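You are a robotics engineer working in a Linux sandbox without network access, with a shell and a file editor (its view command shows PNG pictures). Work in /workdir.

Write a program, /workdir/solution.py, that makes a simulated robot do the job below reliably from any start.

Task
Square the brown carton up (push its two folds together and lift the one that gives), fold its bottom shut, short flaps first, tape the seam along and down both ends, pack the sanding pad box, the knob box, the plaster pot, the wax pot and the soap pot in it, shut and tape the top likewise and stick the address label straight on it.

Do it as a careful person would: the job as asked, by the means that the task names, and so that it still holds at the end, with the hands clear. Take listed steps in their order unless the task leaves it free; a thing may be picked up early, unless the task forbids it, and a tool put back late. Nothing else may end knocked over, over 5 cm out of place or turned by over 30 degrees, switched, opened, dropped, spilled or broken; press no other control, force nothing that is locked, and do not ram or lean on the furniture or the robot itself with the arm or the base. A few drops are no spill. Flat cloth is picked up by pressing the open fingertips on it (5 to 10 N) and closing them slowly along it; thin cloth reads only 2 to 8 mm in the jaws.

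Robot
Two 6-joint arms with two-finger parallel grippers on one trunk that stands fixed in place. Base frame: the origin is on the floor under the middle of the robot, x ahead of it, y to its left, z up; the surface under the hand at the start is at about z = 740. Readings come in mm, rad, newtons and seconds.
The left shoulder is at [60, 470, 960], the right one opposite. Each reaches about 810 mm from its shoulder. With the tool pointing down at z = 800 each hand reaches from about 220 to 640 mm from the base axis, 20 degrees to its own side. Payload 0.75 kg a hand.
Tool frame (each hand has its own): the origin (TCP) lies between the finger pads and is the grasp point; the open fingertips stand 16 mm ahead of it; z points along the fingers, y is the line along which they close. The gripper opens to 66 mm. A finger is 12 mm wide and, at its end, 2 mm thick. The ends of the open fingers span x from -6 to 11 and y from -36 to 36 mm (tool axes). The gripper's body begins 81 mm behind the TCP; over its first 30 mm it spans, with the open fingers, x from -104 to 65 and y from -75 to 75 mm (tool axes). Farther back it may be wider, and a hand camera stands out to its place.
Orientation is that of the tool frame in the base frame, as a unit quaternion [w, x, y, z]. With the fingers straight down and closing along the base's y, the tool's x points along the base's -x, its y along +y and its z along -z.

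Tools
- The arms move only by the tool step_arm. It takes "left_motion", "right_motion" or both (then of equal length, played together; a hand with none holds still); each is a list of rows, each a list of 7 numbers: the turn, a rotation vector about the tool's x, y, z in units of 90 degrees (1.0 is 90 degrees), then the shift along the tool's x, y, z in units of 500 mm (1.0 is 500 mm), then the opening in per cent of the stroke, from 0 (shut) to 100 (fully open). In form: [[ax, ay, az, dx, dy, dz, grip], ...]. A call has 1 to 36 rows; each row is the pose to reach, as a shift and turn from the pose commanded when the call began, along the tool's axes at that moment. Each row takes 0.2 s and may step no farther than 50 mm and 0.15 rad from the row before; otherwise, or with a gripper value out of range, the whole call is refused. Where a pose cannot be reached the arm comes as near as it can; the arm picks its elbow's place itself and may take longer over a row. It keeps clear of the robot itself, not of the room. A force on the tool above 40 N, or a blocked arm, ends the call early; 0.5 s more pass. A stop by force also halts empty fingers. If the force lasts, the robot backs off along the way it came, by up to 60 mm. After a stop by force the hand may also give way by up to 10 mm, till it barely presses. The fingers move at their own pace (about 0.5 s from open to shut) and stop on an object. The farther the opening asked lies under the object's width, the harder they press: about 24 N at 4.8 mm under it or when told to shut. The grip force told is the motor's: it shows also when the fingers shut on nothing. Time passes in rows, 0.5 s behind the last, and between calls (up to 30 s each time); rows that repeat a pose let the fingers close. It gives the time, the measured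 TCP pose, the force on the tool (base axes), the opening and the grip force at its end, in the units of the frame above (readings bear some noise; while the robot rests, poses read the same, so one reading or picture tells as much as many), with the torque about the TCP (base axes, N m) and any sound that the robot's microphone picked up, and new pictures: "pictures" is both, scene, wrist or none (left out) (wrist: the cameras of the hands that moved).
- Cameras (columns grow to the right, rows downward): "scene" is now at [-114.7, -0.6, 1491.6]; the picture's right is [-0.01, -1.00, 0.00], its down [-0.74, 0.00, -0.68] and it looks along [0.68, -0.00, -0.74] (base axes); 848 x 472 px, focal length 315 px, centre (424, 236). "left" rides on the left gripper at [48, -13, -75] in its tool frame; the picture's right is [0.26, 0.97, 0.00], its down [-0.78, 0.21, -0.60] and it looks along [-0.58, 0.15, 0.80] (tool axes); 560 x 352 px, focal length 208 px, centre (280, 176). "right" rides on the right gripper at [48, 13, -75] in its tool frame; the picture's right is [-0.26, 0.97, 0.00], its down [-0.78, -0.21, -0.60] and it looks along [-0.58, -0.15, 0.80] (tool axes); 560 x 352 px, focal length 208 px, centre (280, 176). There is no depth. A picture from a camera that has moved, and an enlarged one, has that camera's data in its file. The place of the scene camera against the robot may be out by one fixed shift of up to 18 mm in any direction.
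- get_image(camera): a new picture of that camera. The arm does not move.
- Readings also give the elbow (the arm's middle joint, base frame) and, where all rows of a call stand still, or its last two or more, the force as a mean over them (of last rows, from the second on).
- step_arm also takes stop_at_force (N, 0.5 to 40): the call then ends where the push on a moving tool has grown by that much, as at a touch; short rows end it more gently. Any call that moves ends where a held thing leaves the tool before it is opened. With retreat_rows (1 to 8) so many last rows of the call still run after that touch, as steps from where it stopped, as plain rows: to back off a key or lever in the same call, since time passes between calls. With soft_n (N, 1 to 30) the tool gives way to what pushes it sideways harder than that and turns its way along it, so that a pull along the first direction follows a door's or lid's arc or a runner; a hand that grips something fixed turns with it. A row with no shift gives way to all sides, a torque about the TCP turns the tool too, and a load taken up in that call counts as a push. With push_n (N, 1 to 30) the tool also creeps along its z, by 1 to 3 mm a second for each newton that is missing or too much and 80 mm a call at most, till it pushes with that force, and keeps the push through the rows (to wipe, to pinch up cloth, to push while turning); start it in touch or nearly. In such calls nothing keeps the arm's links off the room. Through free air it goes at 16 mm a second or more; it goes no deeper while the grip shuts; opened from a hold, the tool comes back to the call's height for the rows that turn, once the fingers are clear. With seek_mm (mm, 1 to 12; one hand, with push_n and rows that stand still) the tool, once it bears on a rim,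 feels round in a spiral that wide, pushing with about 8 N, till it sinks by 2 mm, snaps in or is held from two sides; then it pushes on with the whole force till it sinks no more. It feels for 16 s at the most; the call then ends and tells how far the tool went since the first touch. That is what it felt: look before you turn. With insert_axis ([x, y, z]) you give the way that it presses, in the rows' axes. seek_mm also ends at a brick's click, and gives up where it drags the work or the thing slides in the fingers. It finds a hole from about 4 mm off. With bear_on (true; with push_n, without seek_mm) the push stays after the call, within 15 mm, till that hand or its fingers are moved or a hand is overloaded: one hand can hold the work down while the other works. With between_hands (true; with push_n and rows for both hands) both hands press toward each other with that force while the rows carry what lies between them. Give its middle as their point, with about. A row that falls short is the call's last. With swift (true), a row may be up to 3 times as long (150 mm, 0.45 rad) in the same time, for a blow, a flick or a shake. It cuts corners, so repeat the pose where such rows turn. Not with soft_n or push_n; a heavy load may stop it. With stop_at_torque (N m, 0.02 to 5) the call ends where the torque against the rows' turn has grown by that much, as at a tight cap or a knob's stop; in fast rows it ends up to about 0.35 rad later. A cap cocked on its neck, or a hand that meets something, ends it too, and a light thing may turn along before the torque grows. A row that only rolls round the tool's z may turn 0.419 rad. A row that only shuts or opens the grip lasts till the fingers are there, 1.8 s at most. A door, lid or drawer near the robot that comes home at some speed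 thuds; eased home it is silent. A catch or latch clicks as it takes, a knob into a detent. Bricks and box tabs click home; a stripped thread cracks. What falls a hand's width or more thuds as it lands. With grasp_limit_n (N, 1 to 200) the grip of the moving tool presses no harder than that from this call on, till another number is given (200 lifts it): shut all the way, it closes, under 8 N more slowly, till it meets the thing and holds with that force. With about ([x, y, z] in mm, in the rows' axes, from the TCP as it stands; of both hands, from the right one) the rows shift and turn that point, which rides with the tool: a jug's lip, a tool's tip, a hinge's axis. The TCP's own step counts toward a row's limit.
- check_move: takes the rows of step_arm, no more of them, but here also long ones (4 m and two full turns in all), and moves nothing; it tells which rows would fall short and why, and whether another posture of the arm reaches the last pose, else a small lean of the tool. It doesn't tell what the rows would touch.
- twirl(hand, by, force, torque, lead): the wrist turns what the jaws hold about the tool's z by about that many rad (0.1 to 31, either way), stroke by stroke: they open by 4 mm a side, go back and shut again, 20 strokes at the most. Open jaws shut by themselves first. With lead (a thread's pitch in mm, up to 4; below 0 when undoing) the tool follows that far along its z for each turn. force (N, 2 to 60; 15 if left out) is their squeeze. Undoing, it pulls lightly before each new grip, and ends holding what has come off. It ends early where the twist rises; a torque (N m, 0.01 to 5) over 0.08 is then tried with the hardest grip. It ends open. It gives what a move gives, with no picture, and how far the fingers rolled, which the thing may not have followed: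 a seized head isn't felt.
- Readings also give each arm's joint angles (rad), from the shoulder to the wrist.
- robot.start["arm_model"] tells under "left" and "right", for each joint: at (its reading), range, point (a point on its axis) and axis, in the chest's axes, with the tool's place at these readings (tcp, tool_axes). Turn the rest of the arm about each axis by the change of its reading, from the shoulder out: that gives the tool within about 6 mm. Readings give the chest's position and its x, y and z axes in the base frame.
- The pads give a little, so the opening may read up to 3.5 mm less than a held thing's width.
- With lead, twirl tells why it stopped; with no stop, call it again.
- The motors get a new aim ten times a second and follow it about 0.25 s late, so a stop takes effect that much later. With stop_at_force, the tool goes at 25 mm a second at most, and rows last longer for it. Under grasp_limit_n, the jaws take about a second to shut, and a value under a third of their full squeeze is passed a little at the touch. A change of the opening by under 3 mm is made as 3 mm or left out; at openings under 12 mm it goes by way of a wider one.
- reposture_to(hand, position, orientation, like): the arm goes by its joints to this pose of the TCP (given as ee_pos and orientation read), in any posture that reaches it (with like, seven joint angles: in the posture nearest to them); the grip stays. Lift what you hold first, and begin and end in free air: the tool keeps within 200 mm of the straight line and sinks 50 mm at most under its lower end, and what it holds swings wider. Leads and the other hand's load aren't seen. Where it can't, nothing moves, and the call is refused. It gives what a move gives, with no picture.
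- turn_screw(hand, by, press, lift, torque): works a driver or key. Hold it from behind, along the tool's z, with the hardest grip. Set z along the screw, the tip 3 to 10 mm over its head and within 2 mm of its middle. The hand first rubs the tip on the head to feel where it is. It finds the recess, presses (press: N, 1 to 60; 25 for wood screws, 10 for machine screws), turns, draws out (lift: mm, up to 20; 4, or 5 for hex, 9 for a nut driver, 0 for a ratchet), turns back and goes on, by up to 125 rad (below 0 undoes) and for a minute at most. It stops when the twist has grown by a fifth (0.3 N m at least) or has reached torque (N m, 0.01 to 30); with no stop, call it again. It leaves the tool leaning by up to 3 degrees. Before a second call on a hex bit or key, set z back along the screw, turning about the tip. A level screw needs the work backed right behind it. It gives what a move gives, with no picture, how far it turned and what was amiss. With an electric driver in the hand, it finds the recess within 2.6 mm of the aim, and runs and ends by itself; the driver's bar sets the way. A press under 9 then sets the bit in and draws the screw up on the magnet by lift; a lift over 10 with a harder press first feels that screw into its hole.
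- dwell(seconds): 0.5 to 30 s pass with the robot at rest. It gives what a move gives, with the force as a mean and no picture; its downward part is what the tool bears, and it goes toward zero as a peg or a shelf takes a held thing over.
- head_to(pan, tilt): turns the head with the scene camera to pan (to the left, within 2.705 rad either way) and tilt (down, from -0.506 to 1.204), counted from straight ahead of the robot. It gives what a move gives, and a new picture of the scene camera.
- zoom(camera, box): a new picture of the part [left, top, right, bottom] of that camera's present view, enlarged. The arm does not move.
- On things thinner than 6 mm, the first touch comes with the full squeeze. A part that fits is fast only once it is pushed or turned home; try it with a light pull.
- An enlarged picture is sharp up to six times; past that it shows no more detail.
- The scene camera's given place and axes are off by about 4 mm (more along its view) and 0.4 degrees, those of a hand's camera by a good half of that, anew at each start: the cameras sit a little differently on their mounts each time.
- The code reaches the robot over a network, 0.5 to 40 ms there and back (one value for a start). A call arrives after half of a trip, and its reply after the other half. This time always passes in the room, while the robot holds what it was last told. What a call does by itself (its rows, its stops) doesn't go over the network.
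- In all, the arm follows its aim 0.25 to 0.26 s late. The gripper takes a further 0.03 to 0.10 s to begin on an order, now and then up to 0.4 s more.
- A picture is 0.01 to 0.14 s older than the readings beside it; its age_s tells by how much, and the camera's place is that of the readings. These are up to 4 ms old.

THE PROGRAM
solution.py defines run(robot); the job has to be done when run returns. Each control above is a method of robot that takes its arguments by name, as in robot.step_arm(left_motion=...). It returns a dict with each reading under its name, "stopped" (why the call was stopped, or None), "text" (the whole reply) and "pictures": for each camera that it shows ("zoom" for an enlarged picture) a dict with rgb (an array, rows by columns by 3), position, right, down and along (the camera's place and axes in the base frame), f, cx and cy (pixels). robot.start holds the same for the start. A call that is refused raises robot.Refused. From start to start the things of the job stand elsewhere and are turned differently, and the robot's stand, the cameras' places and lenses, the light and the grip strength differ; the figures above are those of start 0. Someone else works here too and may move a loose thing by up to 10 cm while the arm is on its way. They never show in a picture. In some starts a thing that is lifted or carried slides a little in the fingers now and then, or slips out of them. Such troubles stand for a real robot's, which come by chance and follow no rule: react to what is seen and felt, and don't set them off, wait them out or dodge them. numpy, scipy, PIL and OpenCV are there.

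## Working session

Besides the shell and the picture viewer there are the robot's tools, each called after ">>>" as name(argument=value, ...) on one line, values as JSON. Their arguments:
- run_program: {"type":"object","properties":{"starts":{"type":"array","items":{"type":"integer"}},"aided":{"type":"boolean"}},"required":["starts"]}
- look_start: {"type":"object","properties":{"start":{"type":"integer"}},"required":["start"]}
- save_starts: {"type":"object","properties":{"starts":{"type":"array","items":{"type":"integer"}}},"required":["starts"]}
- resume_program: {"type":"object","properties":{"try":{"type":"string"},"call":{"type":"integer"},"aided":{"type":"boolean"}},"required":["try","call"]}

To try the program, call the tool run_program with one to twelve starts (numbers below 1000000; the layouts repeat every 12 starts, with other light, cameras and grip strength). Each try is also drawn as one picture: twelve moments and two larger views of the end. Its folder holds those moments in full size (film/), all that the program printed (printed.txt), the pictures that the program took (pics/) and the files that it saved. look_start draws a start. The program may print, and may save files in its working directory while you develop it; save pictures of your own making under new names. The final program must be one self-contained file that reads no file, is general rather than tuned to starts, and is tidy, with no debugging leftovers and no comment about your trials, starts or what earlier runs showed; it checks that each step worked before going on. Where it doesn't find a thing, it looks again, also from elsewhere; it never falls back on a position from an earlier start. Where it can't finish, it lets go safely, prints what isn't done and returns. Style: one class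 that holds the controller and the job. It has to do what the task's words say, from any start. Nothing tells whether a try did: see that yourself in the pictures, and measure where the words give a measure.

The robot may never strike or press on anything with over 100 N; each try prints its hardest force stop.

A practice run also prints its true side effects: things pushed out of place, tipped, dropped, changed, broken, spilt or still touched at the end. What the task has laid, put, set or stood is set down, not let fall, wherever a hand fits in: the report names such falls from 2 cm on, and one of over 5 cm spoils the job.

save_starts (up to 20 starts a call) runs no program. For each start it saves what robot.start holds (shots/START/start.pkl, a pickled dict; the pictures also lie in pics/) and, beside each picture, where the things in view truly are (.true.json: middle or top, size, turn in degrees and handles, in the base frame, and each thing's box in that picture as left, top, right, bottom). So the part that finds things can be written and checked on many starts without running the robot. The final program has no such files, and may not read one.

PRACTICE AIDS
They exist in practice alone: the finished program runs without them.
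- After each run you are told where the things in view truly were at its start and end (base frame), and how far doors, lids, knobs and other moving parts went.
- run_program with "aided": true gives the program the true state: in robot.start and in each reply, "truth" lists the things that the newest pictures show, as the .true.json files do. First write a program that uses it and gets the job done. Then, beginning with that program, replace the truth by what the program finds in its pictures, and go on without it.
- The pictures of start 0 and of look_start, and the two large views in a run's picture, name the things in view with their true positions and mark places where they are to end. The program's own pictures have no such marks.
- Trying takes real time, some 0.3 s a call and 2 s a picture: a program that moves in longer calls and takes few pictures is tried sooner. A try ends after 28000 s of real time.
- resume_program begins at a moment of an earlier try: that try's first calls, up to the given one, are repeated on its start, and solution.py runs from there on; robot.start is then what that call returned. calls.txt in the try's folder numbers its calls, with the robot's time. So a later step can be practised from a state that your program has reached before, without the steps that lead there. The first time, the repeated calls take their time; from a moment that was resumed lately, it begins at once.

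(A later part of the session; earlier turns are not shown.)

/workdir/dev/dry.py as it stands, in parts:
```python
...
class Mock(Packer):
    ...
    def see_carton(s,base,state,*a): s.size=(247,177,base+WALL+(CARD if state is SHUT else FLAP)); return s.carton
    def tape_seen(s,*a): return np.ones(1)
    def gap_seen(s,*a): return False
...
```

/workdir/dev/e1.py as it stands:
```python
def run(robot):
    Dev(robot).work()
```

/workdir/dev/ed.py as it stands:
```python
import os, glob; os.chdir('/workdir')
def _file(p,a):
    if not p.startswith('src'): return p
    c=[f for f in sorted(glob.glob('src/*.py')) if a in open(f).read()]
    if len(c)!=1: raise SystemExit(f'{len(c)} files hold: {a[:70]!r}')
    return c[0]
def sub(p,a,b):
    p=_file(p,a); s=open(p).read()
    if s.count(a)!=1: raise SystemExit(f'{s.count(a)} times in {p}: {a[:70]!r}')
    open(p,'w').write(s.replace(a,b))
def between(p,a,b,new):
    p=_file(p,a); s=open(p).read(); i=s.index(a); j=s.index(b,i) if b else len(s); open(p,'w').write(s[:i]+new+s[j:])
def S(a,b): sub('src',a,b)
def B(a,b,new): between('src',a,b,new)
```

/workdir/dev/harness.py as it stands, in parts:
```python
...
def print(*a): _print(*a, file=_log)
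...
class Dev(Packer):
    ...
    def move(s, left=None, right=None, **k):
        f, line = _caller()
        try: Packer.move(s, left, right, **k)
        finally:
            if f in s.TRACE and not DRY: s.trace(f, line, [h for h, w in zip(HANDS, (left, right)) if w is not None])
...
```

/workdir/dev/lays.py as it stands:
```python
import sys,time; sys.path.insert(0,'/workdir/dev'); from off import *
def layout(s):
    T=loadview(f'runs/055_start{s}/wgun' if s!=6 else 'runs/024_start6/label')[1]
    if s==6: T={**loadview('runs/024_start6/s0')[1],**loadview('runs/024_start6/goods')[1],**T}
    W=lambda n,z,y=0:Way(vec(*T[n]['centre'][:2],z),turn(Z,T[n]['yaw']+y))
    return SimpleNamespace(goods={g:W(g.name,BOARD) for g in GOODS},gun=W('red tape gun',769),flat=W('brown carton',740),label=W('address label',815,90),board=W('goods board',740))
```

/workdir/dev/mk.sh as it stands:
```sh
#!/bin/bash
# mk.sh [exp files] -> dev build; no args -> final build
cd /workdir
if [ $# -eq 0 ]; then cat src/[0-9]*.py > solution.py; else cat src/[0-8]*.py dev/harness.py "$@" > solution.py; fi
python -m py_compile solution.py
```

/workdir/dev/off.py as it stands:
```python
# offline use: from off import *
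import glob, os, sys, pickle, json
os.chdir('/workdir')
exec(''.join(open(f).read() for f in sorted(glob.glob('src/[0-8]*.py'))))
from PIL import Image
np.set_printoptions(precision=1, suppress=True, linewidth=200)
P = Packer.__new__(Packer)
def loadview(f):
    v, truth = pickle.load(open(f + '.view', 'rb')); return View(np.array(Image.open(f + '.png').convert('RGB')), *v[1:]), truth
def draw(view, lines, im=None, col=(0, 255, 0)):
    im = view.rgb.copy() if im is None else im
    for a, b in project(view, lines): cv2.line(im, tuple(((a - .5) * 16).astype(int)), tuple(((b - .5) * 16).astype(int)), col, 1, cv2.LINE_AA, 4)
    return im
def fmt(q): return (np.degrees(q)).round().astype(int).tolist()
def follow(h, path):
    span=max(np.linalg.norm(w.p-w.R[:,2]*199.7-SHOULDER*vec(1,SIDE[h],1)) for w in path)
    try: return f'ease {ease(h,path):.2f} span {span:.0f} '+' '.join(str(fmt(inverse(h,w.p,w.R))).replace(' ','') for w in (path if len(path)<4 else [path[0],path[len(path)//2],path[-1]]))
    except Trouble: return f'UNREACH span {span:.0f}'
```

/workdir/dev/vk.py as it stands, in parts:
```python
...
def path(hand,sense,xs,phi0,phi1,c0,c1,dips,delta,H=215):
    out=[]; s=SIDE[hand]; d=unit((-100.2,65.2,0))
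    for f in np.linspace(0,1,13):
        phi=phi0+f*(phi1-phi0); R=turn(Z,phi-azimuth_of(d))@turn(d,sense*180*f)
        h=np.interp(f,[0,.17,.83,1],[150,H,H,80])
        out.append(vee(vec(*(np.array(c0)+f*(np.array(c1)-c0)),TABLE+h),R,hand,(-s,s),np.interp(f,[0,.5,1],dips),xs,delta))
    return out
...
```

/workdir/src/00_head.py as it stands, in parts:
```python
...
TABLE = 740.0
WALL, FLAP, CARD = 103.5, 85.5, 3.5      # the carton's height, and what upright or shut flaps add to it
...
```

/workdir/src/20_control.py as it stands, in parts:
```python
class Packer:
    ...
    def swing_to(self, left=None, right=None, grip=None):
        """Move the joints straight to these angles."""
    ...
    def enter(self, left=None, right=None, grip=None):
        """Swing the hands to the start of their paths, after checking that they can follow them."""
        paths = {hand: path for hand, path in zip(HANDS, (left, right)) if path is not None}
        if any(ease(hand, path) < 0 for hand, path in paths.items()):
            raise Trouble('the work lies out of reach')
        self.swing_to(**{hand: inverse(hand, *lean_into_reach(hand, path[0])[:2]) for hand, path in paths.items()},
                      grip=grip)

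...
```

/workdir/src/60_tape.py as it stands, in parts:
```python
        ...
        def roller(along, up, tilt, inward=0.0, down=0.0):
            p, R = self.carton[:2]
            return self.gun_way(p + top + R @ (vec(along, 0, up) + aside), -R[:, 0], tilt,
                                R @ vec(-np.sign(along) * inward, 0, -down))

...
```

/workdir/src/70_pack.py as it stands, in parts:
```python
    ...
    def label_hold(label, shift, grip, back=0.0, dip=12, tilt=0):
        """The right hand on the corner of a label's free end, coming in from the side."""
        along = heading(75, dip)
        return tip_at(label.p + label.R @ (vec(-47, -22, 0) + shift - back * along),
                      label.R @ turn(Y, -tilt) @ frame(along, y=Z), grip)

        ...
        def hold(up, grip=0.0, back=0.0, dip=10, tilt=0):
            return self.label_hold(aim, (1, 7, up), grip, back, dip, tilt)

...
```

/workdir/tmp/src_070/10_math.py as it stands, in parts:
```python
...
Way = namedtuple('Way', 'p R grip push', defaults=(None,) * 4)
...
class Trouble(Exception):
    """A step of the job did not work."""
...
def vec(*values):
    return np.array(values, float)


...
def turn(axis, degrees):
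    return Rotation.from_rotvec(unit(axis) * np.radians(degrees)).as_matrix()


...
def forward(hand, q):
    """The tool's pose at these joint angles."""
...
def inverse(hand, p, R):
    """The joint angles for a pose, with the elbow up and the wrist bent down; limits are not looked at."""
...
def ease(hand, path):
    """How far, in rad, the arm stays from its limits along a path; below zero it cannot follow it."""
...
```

```bash
cd /workdir; for p in 24 34 56; do echo PIV $p; PIV=$p python dev/dry.py 0 | grep -i "draw\|Trying\|put_gun"; done
```

```text
PIV 24
PIV 34
PIV 56Traceback (most recent call last):
  File "/workdir/dev/dry.py", line 100, in <module>
    F=Fake(); F.b=Mock(F); F.b.setup(lays.layout(st)); print(st,end=' '); F.b.work(); print('t',round(F.t),'calls',F.n)
                                                                          ~~~~~~~~^^
  File "solution.py", line 1535, in work
    if not hasattr(s, 'overview'): return print(t)
               ^^^^^^^^^^^^^^^^^^^
  File "/workdir/dev/dry.py", line 64, in attempt
    s.stepname=name; ok=Packer.attempt(s,name,*a)
                        ~~~~~~~~~~~~~~^^^^^^^^^^^
  File "solution.py", line 1515, in attempt
    def true_of(s, name):
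                ^^^^^^^^^
  File "solution.py", line 1329, in seal
    def label_hold(label, shift, grip, back=0.0, dip=12, tilt=0):
        ^^^^^^^^^^^^^^^^^^^^^
  File "solution.py", line 1320, in check_tape
    self.move(left=Way(grip=min(100.0, (width + 9) / 0.66)))
            ^^^^^^^^^^^^^^^^^^^^^^^^^^^^^^^^^^^^
TypeError: ufunc 'invert' not supported for the input types, and the inputs could not be safely coerced to any supported types according to the casting rule ''safe''
Traceback (most recent call last):
  File "/workdir/dev/dry.py", line 100, in <module>
    F=Fake(); F.b=Mock(F); F.b.setup(lays.layout(st)); print(st,end=' '); F.b.work(); print('t',round(F.t),'calls',F.n)
                                                                          ~~~~~~~~^^
  File "solution.py", line 1535, in work
    if not hasattr(s, 'overview'): return print(t)
               ^^^^^^^^^^^^^^^^^^^
  File "/workdir/dev/dry.py", line 64, in attempt
    s.stepname=name; ok=Packer.attempt(s,name,*a)
                        ~~~~~~~~~~~~~~^^^^^^^^^^^
  File "solution.py", line 1515, in attempt
    def true_of(s, name):
                ^^^^^^^^^
  File "solution.py", line 1329, in seal
    def label_hold(label, shift, grip, back=0.0, dip=12, tilt=0):
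        ^^^^^^^^^^^^^^^^^^^^^
  File "solution.py", line 1320, in check_tape
    self.move(left=Way(grip=min(100.0, (width + 9) / 0.66)))
            ^^^^^^^^^^^^^^^^^^^^^^^^^^^^^^^^^^^^
TypeError: ufunc 'invert' not supported for the input types, and the inputs could not be safely coerced to any supported types according to the casting rule ''safe''
Traceback (most recent call last):
  File "/workdir/dev/dry.py", line 100, in <module>
    F=Fake(); F.b=Mock(F); F.b.setup(lays.layout(st)); print(st,end=' '); F.b.work(); print('t',round(F.t),'calls',F.n)
                                                                          ~~~~~~~~^^
  File "solution.py", line 1535, in work
    if not hasattr(s, 'overview'): return print(t)
               ^^^^^^^^^^^^^^^^^^^
  File "/workdir/dev/dry.py", line 64, in attempt
    s.stepname=name; ok=Packer.attempt(s,name,*a)
                        ~~~~~~~~~~~~~~^^^^^^^^^^^
  File "solution.py", line 1515, in attempt
    def true_of(s, name):
                ^^^^^^^^^
  File "solution.py", line 1329, in seal
    def label_hold(label, shift, grip, back=0.0, dip=12, tilt=0):
        ^^^^^^^^^^^^^^^^^^^^^
  File "solution.py", line 1320, in check_tape
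    self.move(left=Way(grip=min(100.0, (width + 9) / 0.66)))
            ^^^^^^^^^^^^^^^^^^^^^^^^^^^^^^^^^^^^
TypeError: ufunc 'invert' not supported for the input types, and the inputs could not be safely coerced to any supported types according to the casting rule ''safe''
```

```bash
cd /workdir; sed -i "s/def tape_seen(s,\*a): return np.ones(1)/def tape_seen(s,*a): return np.ones(1,bool)/" dev/dry.py; dev/mk.sh; python dev/dry.py 2>&1 | tail -32 | cut -c1-160; for p in 24 34 56; do echo PIV $p; PIV=$p python dev/dry.py 0 2>&1 | grep -i "draw\|Trying\|put_gun" | head -12; done
```

```text
tom up roll_up:962 right deck 2:17 4:17 7:12 9:7 10:17 11:11
ad box pack:1387 left plaster pot 4:-2 5:-2 9:-6
bel on take_label:1431 right deck 5:20 9:10 10:10
bel on take_label:1433 right deck 5:21 9:10 10:11
bel on take_label:1439 right deck 5:22 9:9 10:14
bottom take_gun:1202 right feeder 6:3
bottom put_gun_back:1238 right feeder 6:4
he top take_gun:1202 right feeder 6:3
he top put_gun_back:1238 right feeder 6:4
n over roll_over:1055 left soap pot 7:6
ad box pack:1387 left limit5 7:0.03 10:0.05
ad box pack:1389 left limit5 7:0.03 10:0.06
ad box pack:1393 left jump 7:-0.67 10:-0.64
ad box pack:1393 left limit5 7:0.03 10:0.04
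bottom take_gun:1215 right limit6 9:0.04
bottom take_gun:1216 right limit6 9:0.05
bottom put_gun_back:1230 right limit6 9:0.04
bottom put_gun_back:1231 right limit6 9:0.04
bottom put_gun_back:1233 right limit6 9:0.04
bottom put_gun_back:1235 right limit6 9:0.04
ob box pack:1381 left limit6 9:0.04
ob box pack:1382 left limit6 9:0.02
ob box pack:1387 left limit6 9:0.01
ob box pack:1389 left limit6 9:0.01
ob box pack:1393 left limit6 9:0.02
he top take_gun:1215 right limit6 9:0.04
he top take_gun:1216 right limit6 9:0.05
he top put_gun_back:1230 right limit6 9:0.04
he top put_gun_back:1231 right limit6 9:0.04
he top put_gun_back:1233 right limit6 9:0.04
he top put_gun_back:1235 right limit6 9:0.04
bel on take_label:1437 right deck 9:11 10:17
PIV 24
he top draw_tape:1262 right leaflet swing 0:10
he top draw_tape:1266 right jump 0:-0.54
he top draw_tape:1279 right limit5 0:-0.14
he top draw_tape:1279 right jump 0:-0.98
he top draw_tape:1280 right jump 0:-1.53
he top draw_tape:1280 right limit5 0:-0.13
he top draw_tape:1299 right limit5 0:0.01
he top draw_tape:1299 right jump 0:-0.49
PIV 34
he top draw_tape:1262 right leaflet swing 0:10
PIV 56
bottom draw_tape:1282 HANDS 0:12
bottom put_gun_back:1233 right table 0:-14
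he top draw_tape:1262 right leaflet swing 0:10
he top draw_tape:1282 HANDS 0:12
he top put_gun_back:1233 right table 0:-14
```

```bash
cd /workdir; cat > tmp/p4.py <<'EOF'
import sys; sys.path.insert(0,'dev')
from ed import *
S("""        self.move(right=Way(R=turn(gun.R[:, 1], -32) @ path[-1].R))
""","""        self.move(right=Way(R=turn(gun.R[:, 1], -32) @ path[-1].R))
        self.move(right=5 * [Way()], grasp_limit_n=14)
        self.move(right=5 * [Way()], grasp_limit_n=200)
""")
S("""            self.move(right=roller(150, -52, 85), step=10)
""","""            if ease('right', [roller(*stage) for stage in ((150, -52, 85), (119, 18, 80), (-165, -51, 40))]) < 0:
                raise Trouble('the tape gun hangs askew')
            self.move(right=roller(150, -52, 85), step=10)
""")
S("""            self.move(**{hand: Way(grip=arm.grip if arm.set_down else max(arm.grip, 50.0))
                         for hand, arm in self.arms.items()})""","""            self.move(**{hand: Way(grip=arm.grip if arm.set_down else max(arm.grip, 50.0))
                         for hand, arm in self.arms.items()}, grasp_limit_n=200)""")
EOF
python tmp/p4.py; dev/mk.sh; python dev/dry.py 2>&1 | head -40 | cut -c1-130; for p in 26 30 ; do echo PIV $p; PIV=$p python dev/dry.py 0 2>&1 | grep -i "draw\|Trying\|put_gun" | head -5; done
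```

```text
0    goal [420.  96.] -87 t 791 calls 276
1    goal [436. 116.] -93 t 784 calls 276
2    goal [436.  96.] -96 t 785 calls 276
3    goal [436. 116.] -90 t 784 calls 276
4    goal [428.  64.] -93 t 779 calls 276
5    goal [428. 104.] -90 t 783 calls 276
6    goal [436.  92.] -90 t 782 calls 276
7    goal [420.  68.] -93 t 791 calls 276
8    goal [436. 128.] -90 t 788 calls 276
9    goal [420.  52.] -96 t 799 calls 276
10    goal [436.  96.] -96 t 789 calls 276
11    goal [428.  76.] -96 t 781 calls 276
tom up roll_up:960 left deck 0:16 4:22 5:22 7:16 9:17
tom up take_short_flaps:944 left deck 12x 0:16
tom up roll_up:962 left deck 0:21 7:19 9:19
tom up roll_up:965 left deck 12x 0:20
tom up roll_up:965 right deck 12x 0:20
tom up take_short_flaps:944 right deck 12x 9:6
bottom shut_long_flaps:1175 HANDS 12x 0:14
ad box pack:1391 left soap pot 9x 1:-1
he top shut_long_flaps:1175 HANDS 12x 0:14
he top draw_tape:1264 right leaflet swing 7x 6:9
bel on stick_label:1464 right limit4 12x 9:-0.14
bel on stick_label:1464 right jump 12x 10:-6.07
bel on stick_label:1464 right deck 12x 0:22
bel on stick_label:1468 right deck 12x 0:11
bel on stick_label:1480 right deck 12x 0:22
bel on stick_label:1481 right deck 12x 0:11
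bel on stick_label:1482 right deck 12x 0:12
bel on stick_label:1482 HANDS 12x 0:14
tom up roll_up:960 right deck 8x 9:6
tom up roll_up:962 right deck 2:17 4:17 7:12 9:7 10:17 11:11
ad box pack:1391 left plaster pot 4:-2 5:-2 9:-6
bel on take_label:1435 right deck 5:20 9:10 10:10
bel on take_label:1437 right deck 5:21 9:10 10:11
bel on take_label:1443 right deck 5:22 9:9 10:14
bottom take_gun:1202 right feeder 6:3
bottom put_gun_back:1240 right feeder 6:4
he top take_gun:1202 right feeder 6:3
he top put_gun_back:1240 right feeder 6:4
PIV 26
0    goal [420.  96.] -87 Trying to shut and tape the top: the tape gun hangs askew.
Trying to shut and tape the top: the tape gun hangs askew.
Trying to shut and tape the top: the tape gun hangs askew.
Trying to shut and tape the top: the tape gun hangs askew.
Trying to shut and tape the top: the tape gun hangs askew.
PIV 30
he top draw_tape:1264 right leaflet swing 0:10
he top draw_tape:1268 right jump 0:-0.43
he top draw_tape:1283 right limit5 0:0.03
he top draw_tape:1284 right limit5 0:0.03
```

```bash
cd /workdir; cat > tmp/t.py <<'EOF'
import sys; sys.path.insert(0,'/workdir/dev')
from off import *
import lays
C=Way(vec(405,-34,TABLE),turn(Z,-39)); place=Way(C.p+C.R@vec(0,-42,WALL+2),C.R)
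end=P.label_hold(place,(1,7,120),0,0,4,10); qe=inverse('right',end.p,end.R); print('end',fmt(qe))
for st in range(12):
    L=lays.layout(st).label; L=Way(vec(*L.p[:2],815),L.R); a=P.label_hold(L,(0,0,170),0); qa=inverse('right',a.p,a.R)
    out=[]
    for via in (None,np.radians([0,-15,100,0,35,0])):
        if via is None: Q=np.linspace(qa,qe,30)
        else:
            via[[0,5]]=(qa+qe)[[0,5]]/2; Q=np.r_[np.linspace(qa,via,15),np.linspace(via,qe,15)]
        T=np.array([forward('right',q)[0] for q in Q]); out.append((T.min(0).round(),T.max(0).round()))
    print(st,L.p[:2],fmt(qa),*out[0][:1],*out[1])
EOF
python tmp/t.py
```

```text
end [71, 18, 130, -139, 63, -120]
0 [ 449. -447.] [-34, 18, 113, 65, 100, -46] [ 276. -507.  863.] [ 322. -489.  966.] [ 492.  -60. 1191.]
1 [ 457. -440.] [-34, 12, 122, 72, 91, -46] [ 257. -500.  856.] [ 322. -473.  966.] [ 490.  -60. 1191.]
2 [ 473. -455.] [-33, 23, 104, 64, 102, -43] [ 304. -499.  861.] [ 322. -499.  966.] [ 494.  -60. 1191.]
3 [ 471. -442.] [-33, 16, 117, 71, 93, -45] [ 275. -495.  855.] [ 322. -478.  966.] [ 490.  -60. 1191.]
4 [ 494. -502.] [-38, 22, 106, 69, 97, -41] [ 306. -536.  854.] [ 322. -536.  966.] [ 501.  -60. 1191.]
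5 [ 358. -443.] [-46, 3, 137, 61, 98, -54] [ 189. -550.  879.] [ 307. -478.  958.] [ 501.  -60. 1191.]
6 [ 439. -445.] [-36, 14, 120, 67, 96, -47] [ 256. -511.  862.] [ 322. -483.  966.] [ 493.  -60. 1191.]
7 [ 448. -448.] [-34, 18, 112, 64, 100, -46] [ 278. -507.  864.] [ 322. -491.  966.] [ 493.  -60. 1191.]
8 [ 406. -450.] [-38, 14, 119, 60, 102, -50] [ 249. -527.  874.] [ 322. -493.  966.] [ 495.  -60. 1191.]
9 [ 330. -505.] [-57, 9, 128, 50, 107, -57] [ 196. -584.  892.] [ 281. -543.  956.] [ 508.  -60. 1191.]
10 [ 370. -449.] [-47, 1, 139, 65, 95, -53] [ 187. -547.  874.] [ 316. -478.  959.] [ 501.  -60. 1191.]
11 [ 414. -449.] [-39, 9, 127, 66, 96, -50] [ 232. -524.  866.] [ 322. -484.  966.] [ 495.  -60. 1191.]
```

```bash
cd /workdir; cat > tmp/p5.py <<'EOF'
import sys; sys.path.insert(0,'dev')
from ed import *
S("PARKED = np.radians([-30, -35, 130, 0, 85, 0])\n","PARKED = np.radians([-30, -35, 130, 0, 85, 0])\nOUTSTRETCHED = np.radians([18, -15, 100, 0, 35, -85])   # where the right wrist can turn from one side to the other\n")
S("""            self.move(right=off[-1])
            self.move(right=off[-2::-1], step=6)""","""            self.swing_to(right=OUTSTRETCHED)
            self.enter(right=off[::-1])
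            self.move(right=off[::-1], step=6)""")
S("""        self.move(right=[hold(120, dip=4, tilt=10), hold(40, dip=4, tilt=10)])
""","""        self.swing_to(right=OUTSTRETCHED)
        self.enter(right=[hold(120, dip=4, tilt=10), hold(8)])
        self.move(right=hold(40, dip=4, tilt=10))
""")
EOF
python tmp/p5.py; dev/mk.sh; python dev/dry.py 0 5 9 2>&1 | grep "bel on\|Try" | cut -c1-130; dev/mk.sh dev/e1.py
```

```text
bel on stick_label:1468 right deck 0:22 5:22 9:22
bel on stick_label:1472 right deck 0:11 5:11 9:11
bel on stick_label:1484 right deck 0:22 5:22 9:22
bel on stick_label:1485 right deck 0:11 5:11 9:11
bel on stick_label:1486 right deck 0:12 5:12 9:12
bel on stick_label:1486 HANDS 0:14 5:14 9:14
bel on take_label:1437 right deck 5:20 9:10
bel on take_label:1439 right deck 5:21 9:10
bel on take_label:1445 right deck 5:22 9:9
bel on take_label:1443 right deck 9:11
```

>>> run_program(starts=[24,29,30,31,32,33], aided=true)

```text
start 24: the program ran to its end; ended at 1310 s after 880 calls; force stops 0; side effects: none; picture: runs/071_start24/film.png
truly, at the start (base frame, mm): brown carton middle [427.0, 73.0, 742.0], turned -74.0 degrees; sanding pad box middle [494.0, 369.0, 766.0], turned 124.0 degrees; brown carton inside top [384.0, 60.0, 828.0], turned -74.0 degrees; knob box middle [591.0, 381.0, 769.0], turned 124.0 degrees; plaster pot middle [442.0, 284.0, 780.0], turned 124.0 degrees; wax pot middle [544.0, 453.0, 769.0], turned 124.0 degrees; soap pot middle [394.0, 357.0, 783.0], turned 124.0 degrees; address label middle [449.0, -447.0, 815.0], turned -85.0 degrees; brown carton back bottom flap middle [383.0, -116.0, 752.0], turned to 0.0 degrees (shut 90.0, open 0.0); brown carton front bottom flap middle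 [337.0, 47.0, 742.0], turned to 0.0 degrees (shut 90.0, open 0.0); brown carton left bottom flap middle [331.0, 82.0, 749.0], turned to 0.0 degrees (shut 90.0, open 0.0); brown carton back wall middle [473.0, -91.0, 752.0], turned to 178.0 degrees (shut 90.0, open 0.0); brown carton left wall middle [418.0, 106.0, 749.0], turned to 2.0 degrees (shut 90.0, open 0.0); goods board middle [494.0, 369.0, 744.0], turned 124.0 degrees; brown carton back top flap middle [564.0, -66.0, 752.0], turned to 0.0 degrees (shut 90.0, open 0.0); brown carton front top flap middle [518.0, 98.0, 742.0], turned to 0.0 degrees (shut 90.0, open 0.0)
truly, at the end (base frame, mm): brown carton middle [457.0, 26.0, 792.0], turned -39.0 degrees; soap pot middle [378.0, -70.0, 778.0], turned 1.0 degrees; address label middle [404.0, -479.0, 812.0], turned -84.0 degrees; label feeder middle [475.0, -445.0, 777.0], turned -85.0 degrees; goods board middle [494.0, 369.0, 744.0], turned 124.0 degrees
truly, parts that move: brown carton back bottom flap turns from 90 (shut) to 0 (open) degrees: 0 at the start, -7.2 to 90.3 on the way, 90 at the end; brown carton front bottom flap turns from 90 (shut) to 0 (open) degrees: 0 at the start, -6.9 to 90.3 on the way, 90 at the end; brown carton left bottom flap turns from 90 (shut) to 0 (open) degrees: 0 at the start, -0.9 to 107.2 on the way, 89.7 at the end; brown carton back wall turns from 90 (shut) to 0 (open) degrees: 178 at the start, 45 to 178 on the way, 90.6 at the end; brown carton left wall turns from 90 (shut) to 0 (open) degrees: 2 at the start, 2 to 135 on the way, 89.4 at the end; brown carton back top flap turns from 90 (shut) to 0 (open) degrees: 0 at the start, -10.5 to 90.3 on the way, 89.9 at the end; brown carton front top flap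 turns from 90 (shut) to 0 (open) degrees: 0 at the start, -5.4 to 90.3 on the way, 90.1 at the end; brown carton left top flap turns from 90 (shut) to 0 (open) degrees: 0 at the start, -1.5 to 107 on the way, 89.8 at the end

start 29: the program ran to its end; ended at 1903 s after 1265 calls; force stops 0; side effects: none; picture: runs/071_start29/film.png
truly, at the start (base frame, mm): brown carton middle [469.0, 129.0, 742.0], turned -104.0 degrees; sanding pad box middle [463.0, 427.0, 766.0], turned 1.0 degrees; brown carton inside top [426.0, 140.0, 828.0], turned -104.0 degrees; knob box middle [420.0, 338.0, 769.0], turned 1.0 degrees; plaster pot middle [419.0, 516.0, 780.0], turned 1.0 degrees; wax pot middle [506.0, 340.0, 769.0], turned 1.0 degrees; soap pot middle [506.0, 518.0, 783.0], turned 1.0 degrees; address label middle [358.0, -443.0, 815.0], turned -93.0 degrees; brown carton back bottom flap middle [337.0, -13.0, 752.0], turned to 0.0 degrees (shut 90.0, open 0.0); brown carton back wall middle [429.0, -36.0, 752.0], turned to 178.0 degrees (shut 90.0, open 0.0); brown carton back top flap middle [520.0, -58.0, 752.0], turned to 0.0 degrees (shut 90.0, open 0.0); brown carton front bottom flap middle [378.0, 152.0, 742.0], turned to 0.0 degrees (shut 90.0, open 0.0); brown carton left bottom flap middle [391.0, 185.0, 749.0], turned to 0.0 degrees (shut 90.0, open 0.0); brown carton left wall middle [478.0, 163.0, 749.0], turned to 2.0 degrees (shut 90.0, open 0.0); goods board middle [463.0, 427.0, 744.0], turned 1.0 degrees; brown carton front top flap middle [561.0, 107.0, 742.0], turned to 0.0 degrees (shut 90.0, open 0.0)
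truly, at the end (base frame, mm): brown carton middle [459.0, 39.0, 792.0], turned -42.0 degrees; soap pot middle [375.0, -57.0, 778.0], turned -144.0 degrees; address label middle [311.0, -486.0, 811.0], turned -86.0 degrees; label feeder middle [384.0, -445.0, 777.0], turned -93.0 degrees; goods board middle [463.0, 427.0, 744.0], turned 1.0 degrees
truly, parts that move: brown carton back bottom flap turns from 90 (shut) to 0 (open) degrees: 0 at the start, -7.1 to 90.3 on the way, 90 at the end; brown carton back wall turns from 90 (shut) to 0 (open) degrees: 178 at the start, 45 to 178 on the way, 91.1 at the end; brown carton back top flap turns from 90 (shut) to 0 (open) degrees: 0 at the start, -10.3 to 90.3 on the way, 89.9 at the end; brown carton front bottom flap turns from 90 (shut) to 0 (open) degrees: 0 at the start, -8.2 to 90.3 on the way, 90 at the end; brown carton left bottom flap turns from 90 (shut) to 0 (open) degrees: 0 at the start, -1.4 to 107.1 on the way, 89.7 at the end; brown carton left wall turns from 90 (shut) to 0 (open) degrees: 2 at the start, 2 to 135 on the way, 88.9 at the end; brown carton front top flap turns from 90 (shut) to 0 (open) degrees: 0 at the start, -6.8 to 90.3 on the way, 90.1 at the end; brown carton left top flap turns from 90 (shut) to 0 (open) degrees: 0 at the start, -0.6 to 106.9 on the way, 89.8 at the end

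start 30: the program ran to its end; ended at 611 s after 420 calls; force stops 0; side effects: none; picture: runs/071_start30/film.png
truly, at the start (base frame, mm): brown carton middle [435.0, 80.0, 742.0], turned -90.0 degrees; sanding pad box middle [567.0, 392.0, 766.0], turned 114.0 degrees; brown carton inside top [390.0, 80.0, 828.0], turned -90.0 degrees; knob box middle [665.0, 388.0, 769.0], turned 114.0 degrees; plaster pot middle [502.0, 317.0, 780.0], turned 114.0 degrees; wax pot middle [630.0, 466.0, 769.0], turned 114.0 degrees; soap pot middle [467.0, 396.0, 783.0], turned 114.0 degrees; address label middle [439.0, -445.0, 815.0], turned -90.0 degrees; brown carton back bottom flap middle [341.0, -90.0, 752.0], turned to 0.0 degrees (shut 90.0, open 0.0); brown carton front bottom flap middle [341.0, 80.0, 742.0], turned to 0.0 degrees (shut 90.0, open 0.0); brown carton left bottom flap middle [345.0, 115.0, 749.0], turned to 0.0 degrees (shut 90.0, open 0.0); brown carton back wall middle [435.0, -90.0, 752.0], turned to 178.0 degrees (shut 90.0, open 0.0); brown carton left wall middle [435.0, 115.0, 749.0], turned to 2.0 degrees (shut 90.0, open 0.0); brown carton back top flap middle [529.0, -90.0, 752.0], turned to 0.0 degrees (shut 90.0, open 0.0); brown carton front top flap middle [529.0, 80.0, 742.0], turned to 0.0 degrees (shut 90.0, open 0.0); brown carton left top flap middle [525.0, 115.0, 749.0], turned to 0.0 degrees (shut 90.0, open 0.0)
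truly, at the end (base frame, mm): brown carton middle [457.0, 30.0, 792.0], turned -39.0 degrees; sanding pad box middle [567.0, 392.0, 766.0], turned 114.0 degrees; brown carton inside top [402.0, -37.0, 748.0], turned -39.0 degrees; knob box middle [665.0, 388.0, 769.0], turned 114.0 degrees; plaster pot middle [502.0, 317.0, 780.0], turned 114.0 degrees; wax pot middle [630.0, 466.0, 769.0], turned 114.0 degrees; soap pot middle [467.0, 396.0, 783.0], turned 114.0 degrees; address label middle [439.0, -445.0, 815.0], turned -90.0 degrees; label feeder middle [465.0, -445.0, 777.0], turned -90.0 degrees; red tape gun middle [453.0, -302.0, 769.0], turned -1.0 degrees
truly, parts that move: brown carton back bottom flap turns from 90 (shut) to 0 (open) degrees: 0 at the start, -7.2 to 90.3 on the way, 90.2 at the end; brown carton front bottom flap turns from 90 (shut) to 0 (open) degrees: 0 at the start, -8.4 to 90.3 on the way, 90.1 at the end; brown carton left bottom flap turns from 90 (shut) to 0 (open) degrees: 0 at the start, -0.3 to 107.1 on the way, 89.8 at the end; brown carton back wall turns from 90 (shut) to 0 (open) degrees: 178 at the start, 45 to 178 on the way, 91.3 at the end; brown carton left wall turns from 90 (shut) to 0 (open) degrees: 2 at the start, 2 to 135 on the way, 88.7 at the end; brown carton back top flap turns from 90 (shut) to 0 (open) degrees: 0 at the start, -2.1 to 1.2 on the way, 0.2 at the end; brown carton front top flap turns from 90 (shut) to 0 (open) degrees: 0 at the start, -4.1 to 1.7 on the way, 0.7 at the end; brown carton left top flap turns from 90 (shut) to 0 (open) degrees: 0 at the start, -0.6 to 0.2 on the way, -0.3 at the end

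start 31: the program ran to its end; ended at 1456 s after 978 calls; force stops 0; side effects: parcel label is still touched; parcel label does not stay where it was left; picture: runs/071_start31/film.png
truly, at the start (base frame, mm): sanding pad box middle [400.0, 382.0, 766.0], turned -179.0 degrees; brown carton inside top [429.0, 80.0, 828.0], turned -107.0 degrees; knob box middle [443.0, 471.0, 769.0], turned -179.0 degrees; plaster pot middle [443.0, 293.0, 780.0], turned -179.0 degrees; wax pot middle [357.0, 470.0, 769.0], turned -179.0 degrees; soap pot middle [356.0, 292.0, 783.0], turned -179.0 degrees; address label middle [447.0, -448.0, 815.0], turned -84.0 degrees; brown carton back bottom flap middle [332.0, -68.0, 752.0], turned to 0.0 degrees (shut 90.0, open 0.0); brown carton back wall middle [421.0, -96.0, 752.0], turned to 178.0 degrees (shut 90.0, open 0.0); brown carton front bottom flap middle [381.0, 94.0, 742.0], turned to 0.0 degrees (shut 90.0, open 0.0); brown carton back top flap middle [511.0, -123.0, 752.0], turned to 0.0 degrees (shut 90.0, open 0.0); brown carton left bottom flap middle [395.0, 127.0, 749.0], turned to 0.0 degrees (shut 90.0, open 0.0); brown carton left wall middle [481.0, 100.0, 749.0], turned to 2.0 degrees (shut 90.0, open 0.0); goods board middle [400.0, 382.0, 744.0], turned -179.0 degrees; brown carton front top flap middle [561.0, 39.0, 742.0], turned to 0.0 degrees (shut 90.0, open 0.0); red tape gun middle [422.0, -298.0, 769.0], turned 0.0 degrees
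truly, at the end (base frame, mm): brown carton middle [454.0, 36.0, 792.0], turned -40.0 degrees; soap pot middle [374.0, -57.0, 777.0], turned 67.0 degrees; address label middle [190.0, -581.0, 938.0], turned -18.0 degrees; label feeder middle [473.0, -445.0, 777.0], turned -84.0 degrees; goods board middle [400.0, 382.0, 744.0], turned -179.0 degrees; red tape gun middle [418.0, -297.0, 769.0], turned -4.0 degrees
truly, parts that move: brown carton back bottom flap turns from 90 (shut) to 0 (open) degrees: 0 at the start, -7.5 to 90.3 on the way, 90 at the end; brown carton back wall turns from 90 (shut) to 0 (open) degrees: 178 at the start, 45 to 178 on the way, 91.5 at the end; brown carton front bottom flap turns from 90 (shut) to 0 (open) degrees: 0 at the start, -8.1 to 90.3 on the way, 90 at the end; brown carton back top flap turns from 90 (shut) to 0 (open) degrees: 0 at the start, -10.8 to 90.3 on the way, 89.9 at the end; brown carton left bottom flap turns from 90 (shut) to 0 (open) degrees: 0 at the start, -1.1 to 107 on the way, 89.7 at the end; brown carton left wall turns from 90 (shut) to 0 (open) degrees: 2 at the start, 2 to 135 on the way, 88.5 at the end; brown carton front top flap turns from 90 (shut) to 0 (open) degrees: 0 at the start, -6.7 to 90.3 on the way, 90.1 at the end; brown carton left top flap turns from 90 (shut) to 0 (open) degrees: 0 at the start, -1.4 to 106.7 on the way, 89.8 at the end

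start 32: the program ran to its end; ended at 1241 s after 840 calls; force stops 0; side effects: none; picture: runs/071_start32/film.png
truly, at the start (base frame, mm): brown carton middle [464.0, 107.0, 742.0], turned -82.0 degrees; sanding pad box middle [569.0, 364.0, 766.0], turned 84.0 degrees; brown carton inside top [420.0, 101.0, 828.0], turned -82.0 degrees; knob box middle [652.0, 312.0, 769.0], turned 84.0 degrees; plaster pot middle [475.0, 332.0, 780.0], turned 84.0 degrees; wax pot middle [661.0, 397.0, 769.0], turned 84.0 degrees; soap pot middle [484.0, 418.0, 783.0], turned 84.0 degrees; address label middle [406.0, -450.0, 815.0], turned -83.0 degrees; brown carton back bottom flap middle [396.0, -75.0, 752.0], turned to 0.0 degrees (shut 90.0, open 0.0); goods board middle [569.0, 364.0, 744.0], turned 84.0 degrees; brown carton front bottom flap middle [371.0, 94.0, 742.0], turned to 0.0 degrees (shut 90.0, open 0.0); brown carton left bottom flap middle [370.0, 129.0, 749.0], turned to 0.0 degrees (shut 90.0, open 0.0); brown carton back wall middle [488.0, -61.0, 752.0], turned to 178.0 degrees (shut 90.0, open 0.0); brown carton left wall middle [459.0, 142.0, 749.0], turned to 2.0 degrees (shut 90.0, open 0.0); brown carton left top flap middle [548.0, 155.0, 749.0], turned to 0.0 degrees (shut 90.0, open 0.0); brown carton back top flap middle [581.0, -48.0, 752.0], turned to 0.0 degrees (shut 90.0, open 0.0)
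truly, at the end (base frame, mm): brown carton middle [452.0, 30.0, 792.0], turned -39.0 degrees; soap pot middle [375.0, -66.0, 778.0], turned -43.0 degrees; address label middle [183.0, -582.0, 942.0], turned -30.0 degrees; label feeder middle [432.0, -447.0, 777.0], turned -83.0 degrees; red tape gun middle [428.0, -288.0, 769.0], turned 2.0 degrees
truly, parts that move: brown carton back bottom flap turns from 90 (shut) to 0 (open) degrees: 0 at the start, -8.1 to 90.3 on the way, 90 at the end; brown carton front bottom flap turns from 90 (shut) to 0 (open) degrees: 0 at the start, -9.3 to 90.3 on the way, 90 at the end; brown carton left bottom flap turns from 90 (shut) to 0 (open) degrees: 0 at the start, -0.7 to 106.9 on the way, 89.7 at the end; brown carton back wall turns from 90 (shut) to 0 (open) degrees: 178 at the start, 45 to 178 on the way, 91.1 at the end; brown carton left wall turns from 90 (shut) to 0 (open) degrees: 2 at the start, 2 to 135 on the way, 88.9 at the end; brown carton left top flap turns from 90 (shut) to 0 (open) degrees: 0 at the start, -0.2 to 107 on the way, 89.8 at the end; brown carton back top flap turns from 90 (shut) to 0 (open) degrees: 0 at the start, -11.5 to 90.3 on the way, 90 at the end; brown carton front top flap turns from 90 (shut) to 0 (open) degrees: 0 at the start, -7.1 to 90.3 on the way, 90.1 at the end

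start 33: the program ran to its end; ended at 517 s after 364 calls; force stops 0; side effects: none; picture: runs/071_start33/film.png
truly, at the start (base frame, mm): brown carton middle [398.0, 42.0, 742.0], turned -83.0 degrees; sanding pad box middle [431.0, 379.0, 766.0], turned -166.0 degrees; brown carton inside top [354.0, 37.0, 828.0], turned -83.0 degrees; knob box middle [453.0, 475.0, 769.0], turned -166.0 degrees; plaster pot middle [493.0, 301.0, 780.0], turned -166.0 degrees; wax pot middle [370.0, 454.0, 769.0], turned -166.0 degrees; soap pot middle [408.0, 281.0, 783.0], turned -166.0 degrees; address label middle [330.0, -505.0, 815.0], turned -90.0 degrees; brown carton back bottom flap middle [325.0, -137.0, 752.0], turned to 0.0 degrees (shut 90.0, open 0.0); brown carton back wall middle [418.0, -126.0, 752.0], turned to 178.0 degrees (shut 90.0, open 0.0); brown carton front bottom flap middle [305.0, 31.0, 742.0], turned to 0.0 degrees (shut 90.0, open 0.0); brown carton left bottom flap middle [305.0, 67.0, 749.0], turned to 0.0 degrees (shut 90.0, open 0.0); brown carton left wall middle [394.0, 77.0, 749.0], turned to 2.0 degrees (shut 90.0, open 0.0); brown carton back top flap middle [511.0, -115.0, 752.0], turned to 0.0 degrees (shut 90.0, open 0.0); brown carton front top flap middle [491.0, 53.0, 742.0], turned to 0.0 degrees (shut 90.0, open 0.0); brown carton left top flap middle [483.0, 88.0, 749.0], turned to 0.0 degrees (shut 90.0, open 0.0)
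truly, at the end (base frame, mm): brown carton middle [488.0, -51.0, 792.0], turned -113.0 degrees; sanding pad box middle [431.0, 379.0, 766.0], turned -166.0 degrees; brown carton inside top [408.0, -17.0, 748.0], turned -113.0 degrees; knob box middle [453.0, 475.0, 769.0], turned -166.0 degrees; plaster pot middle [493.0, 301.0, 780.0], turned -166.0 degrees; wax pot middle [370.0, 454.0, 769.0], turned -166.0 degrees; soap pot middle [408.0, 281.0, 783.0], turned -166.0 degrees; address label middle [330.0, -505.0, 815.0], turned -90.0 degrees; label feeder middle [356.0, -505.0, 777.0], turned -90.0 degrees; goods board middle [431.0, 379.0, 744.0], turned -166.0 degrees; red tape gun middle [406.0, -330.0, 769.0], turned 7.0 degrees
truly, parts that move: brown carton back bottom flap turns from 90 (shut) to 0 (open) degrees: 0 at the start, -7.7 to 90.3 on the way, 90.2 at the end; brown carton back wall turns from 90 (shut) to 0 (open) degrees: 178 at the start, 45 to 178 on the way, 91.2 at the end; brown carton front bottom flap turns from 90 (shut) to 0 (open) degrees: 0 at the start, -8 to 90.3 on the way, 90.2 at the end; brown carton left bottom flap turns from 90 (shut) to 0 (open) degrees: 0 at the start, -0.2 to 106.9 on the way, 89.8 at the end; brown carton left wall turns from 90 (shut) to 0 (open) degrees: 2 at the start, 2 to 135 on the way, 88.8 at the end; brown carton back top flap turns from 90 (shut) to 0 (open) degrees: 0 at the start, -1.8 to 1.9 on the way, 0.3 at the end; brown carton front top flap turns from 90 (shut) to 0 (open) degrees: 0 at the start, -4.7 to 1 on the way, 0.6 at the end; brown carton left top flap turns from 90 (shut) to 0 (open) degrees: 0 at the start, -0.1 to 0 on the way, -0.1 at the end
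```

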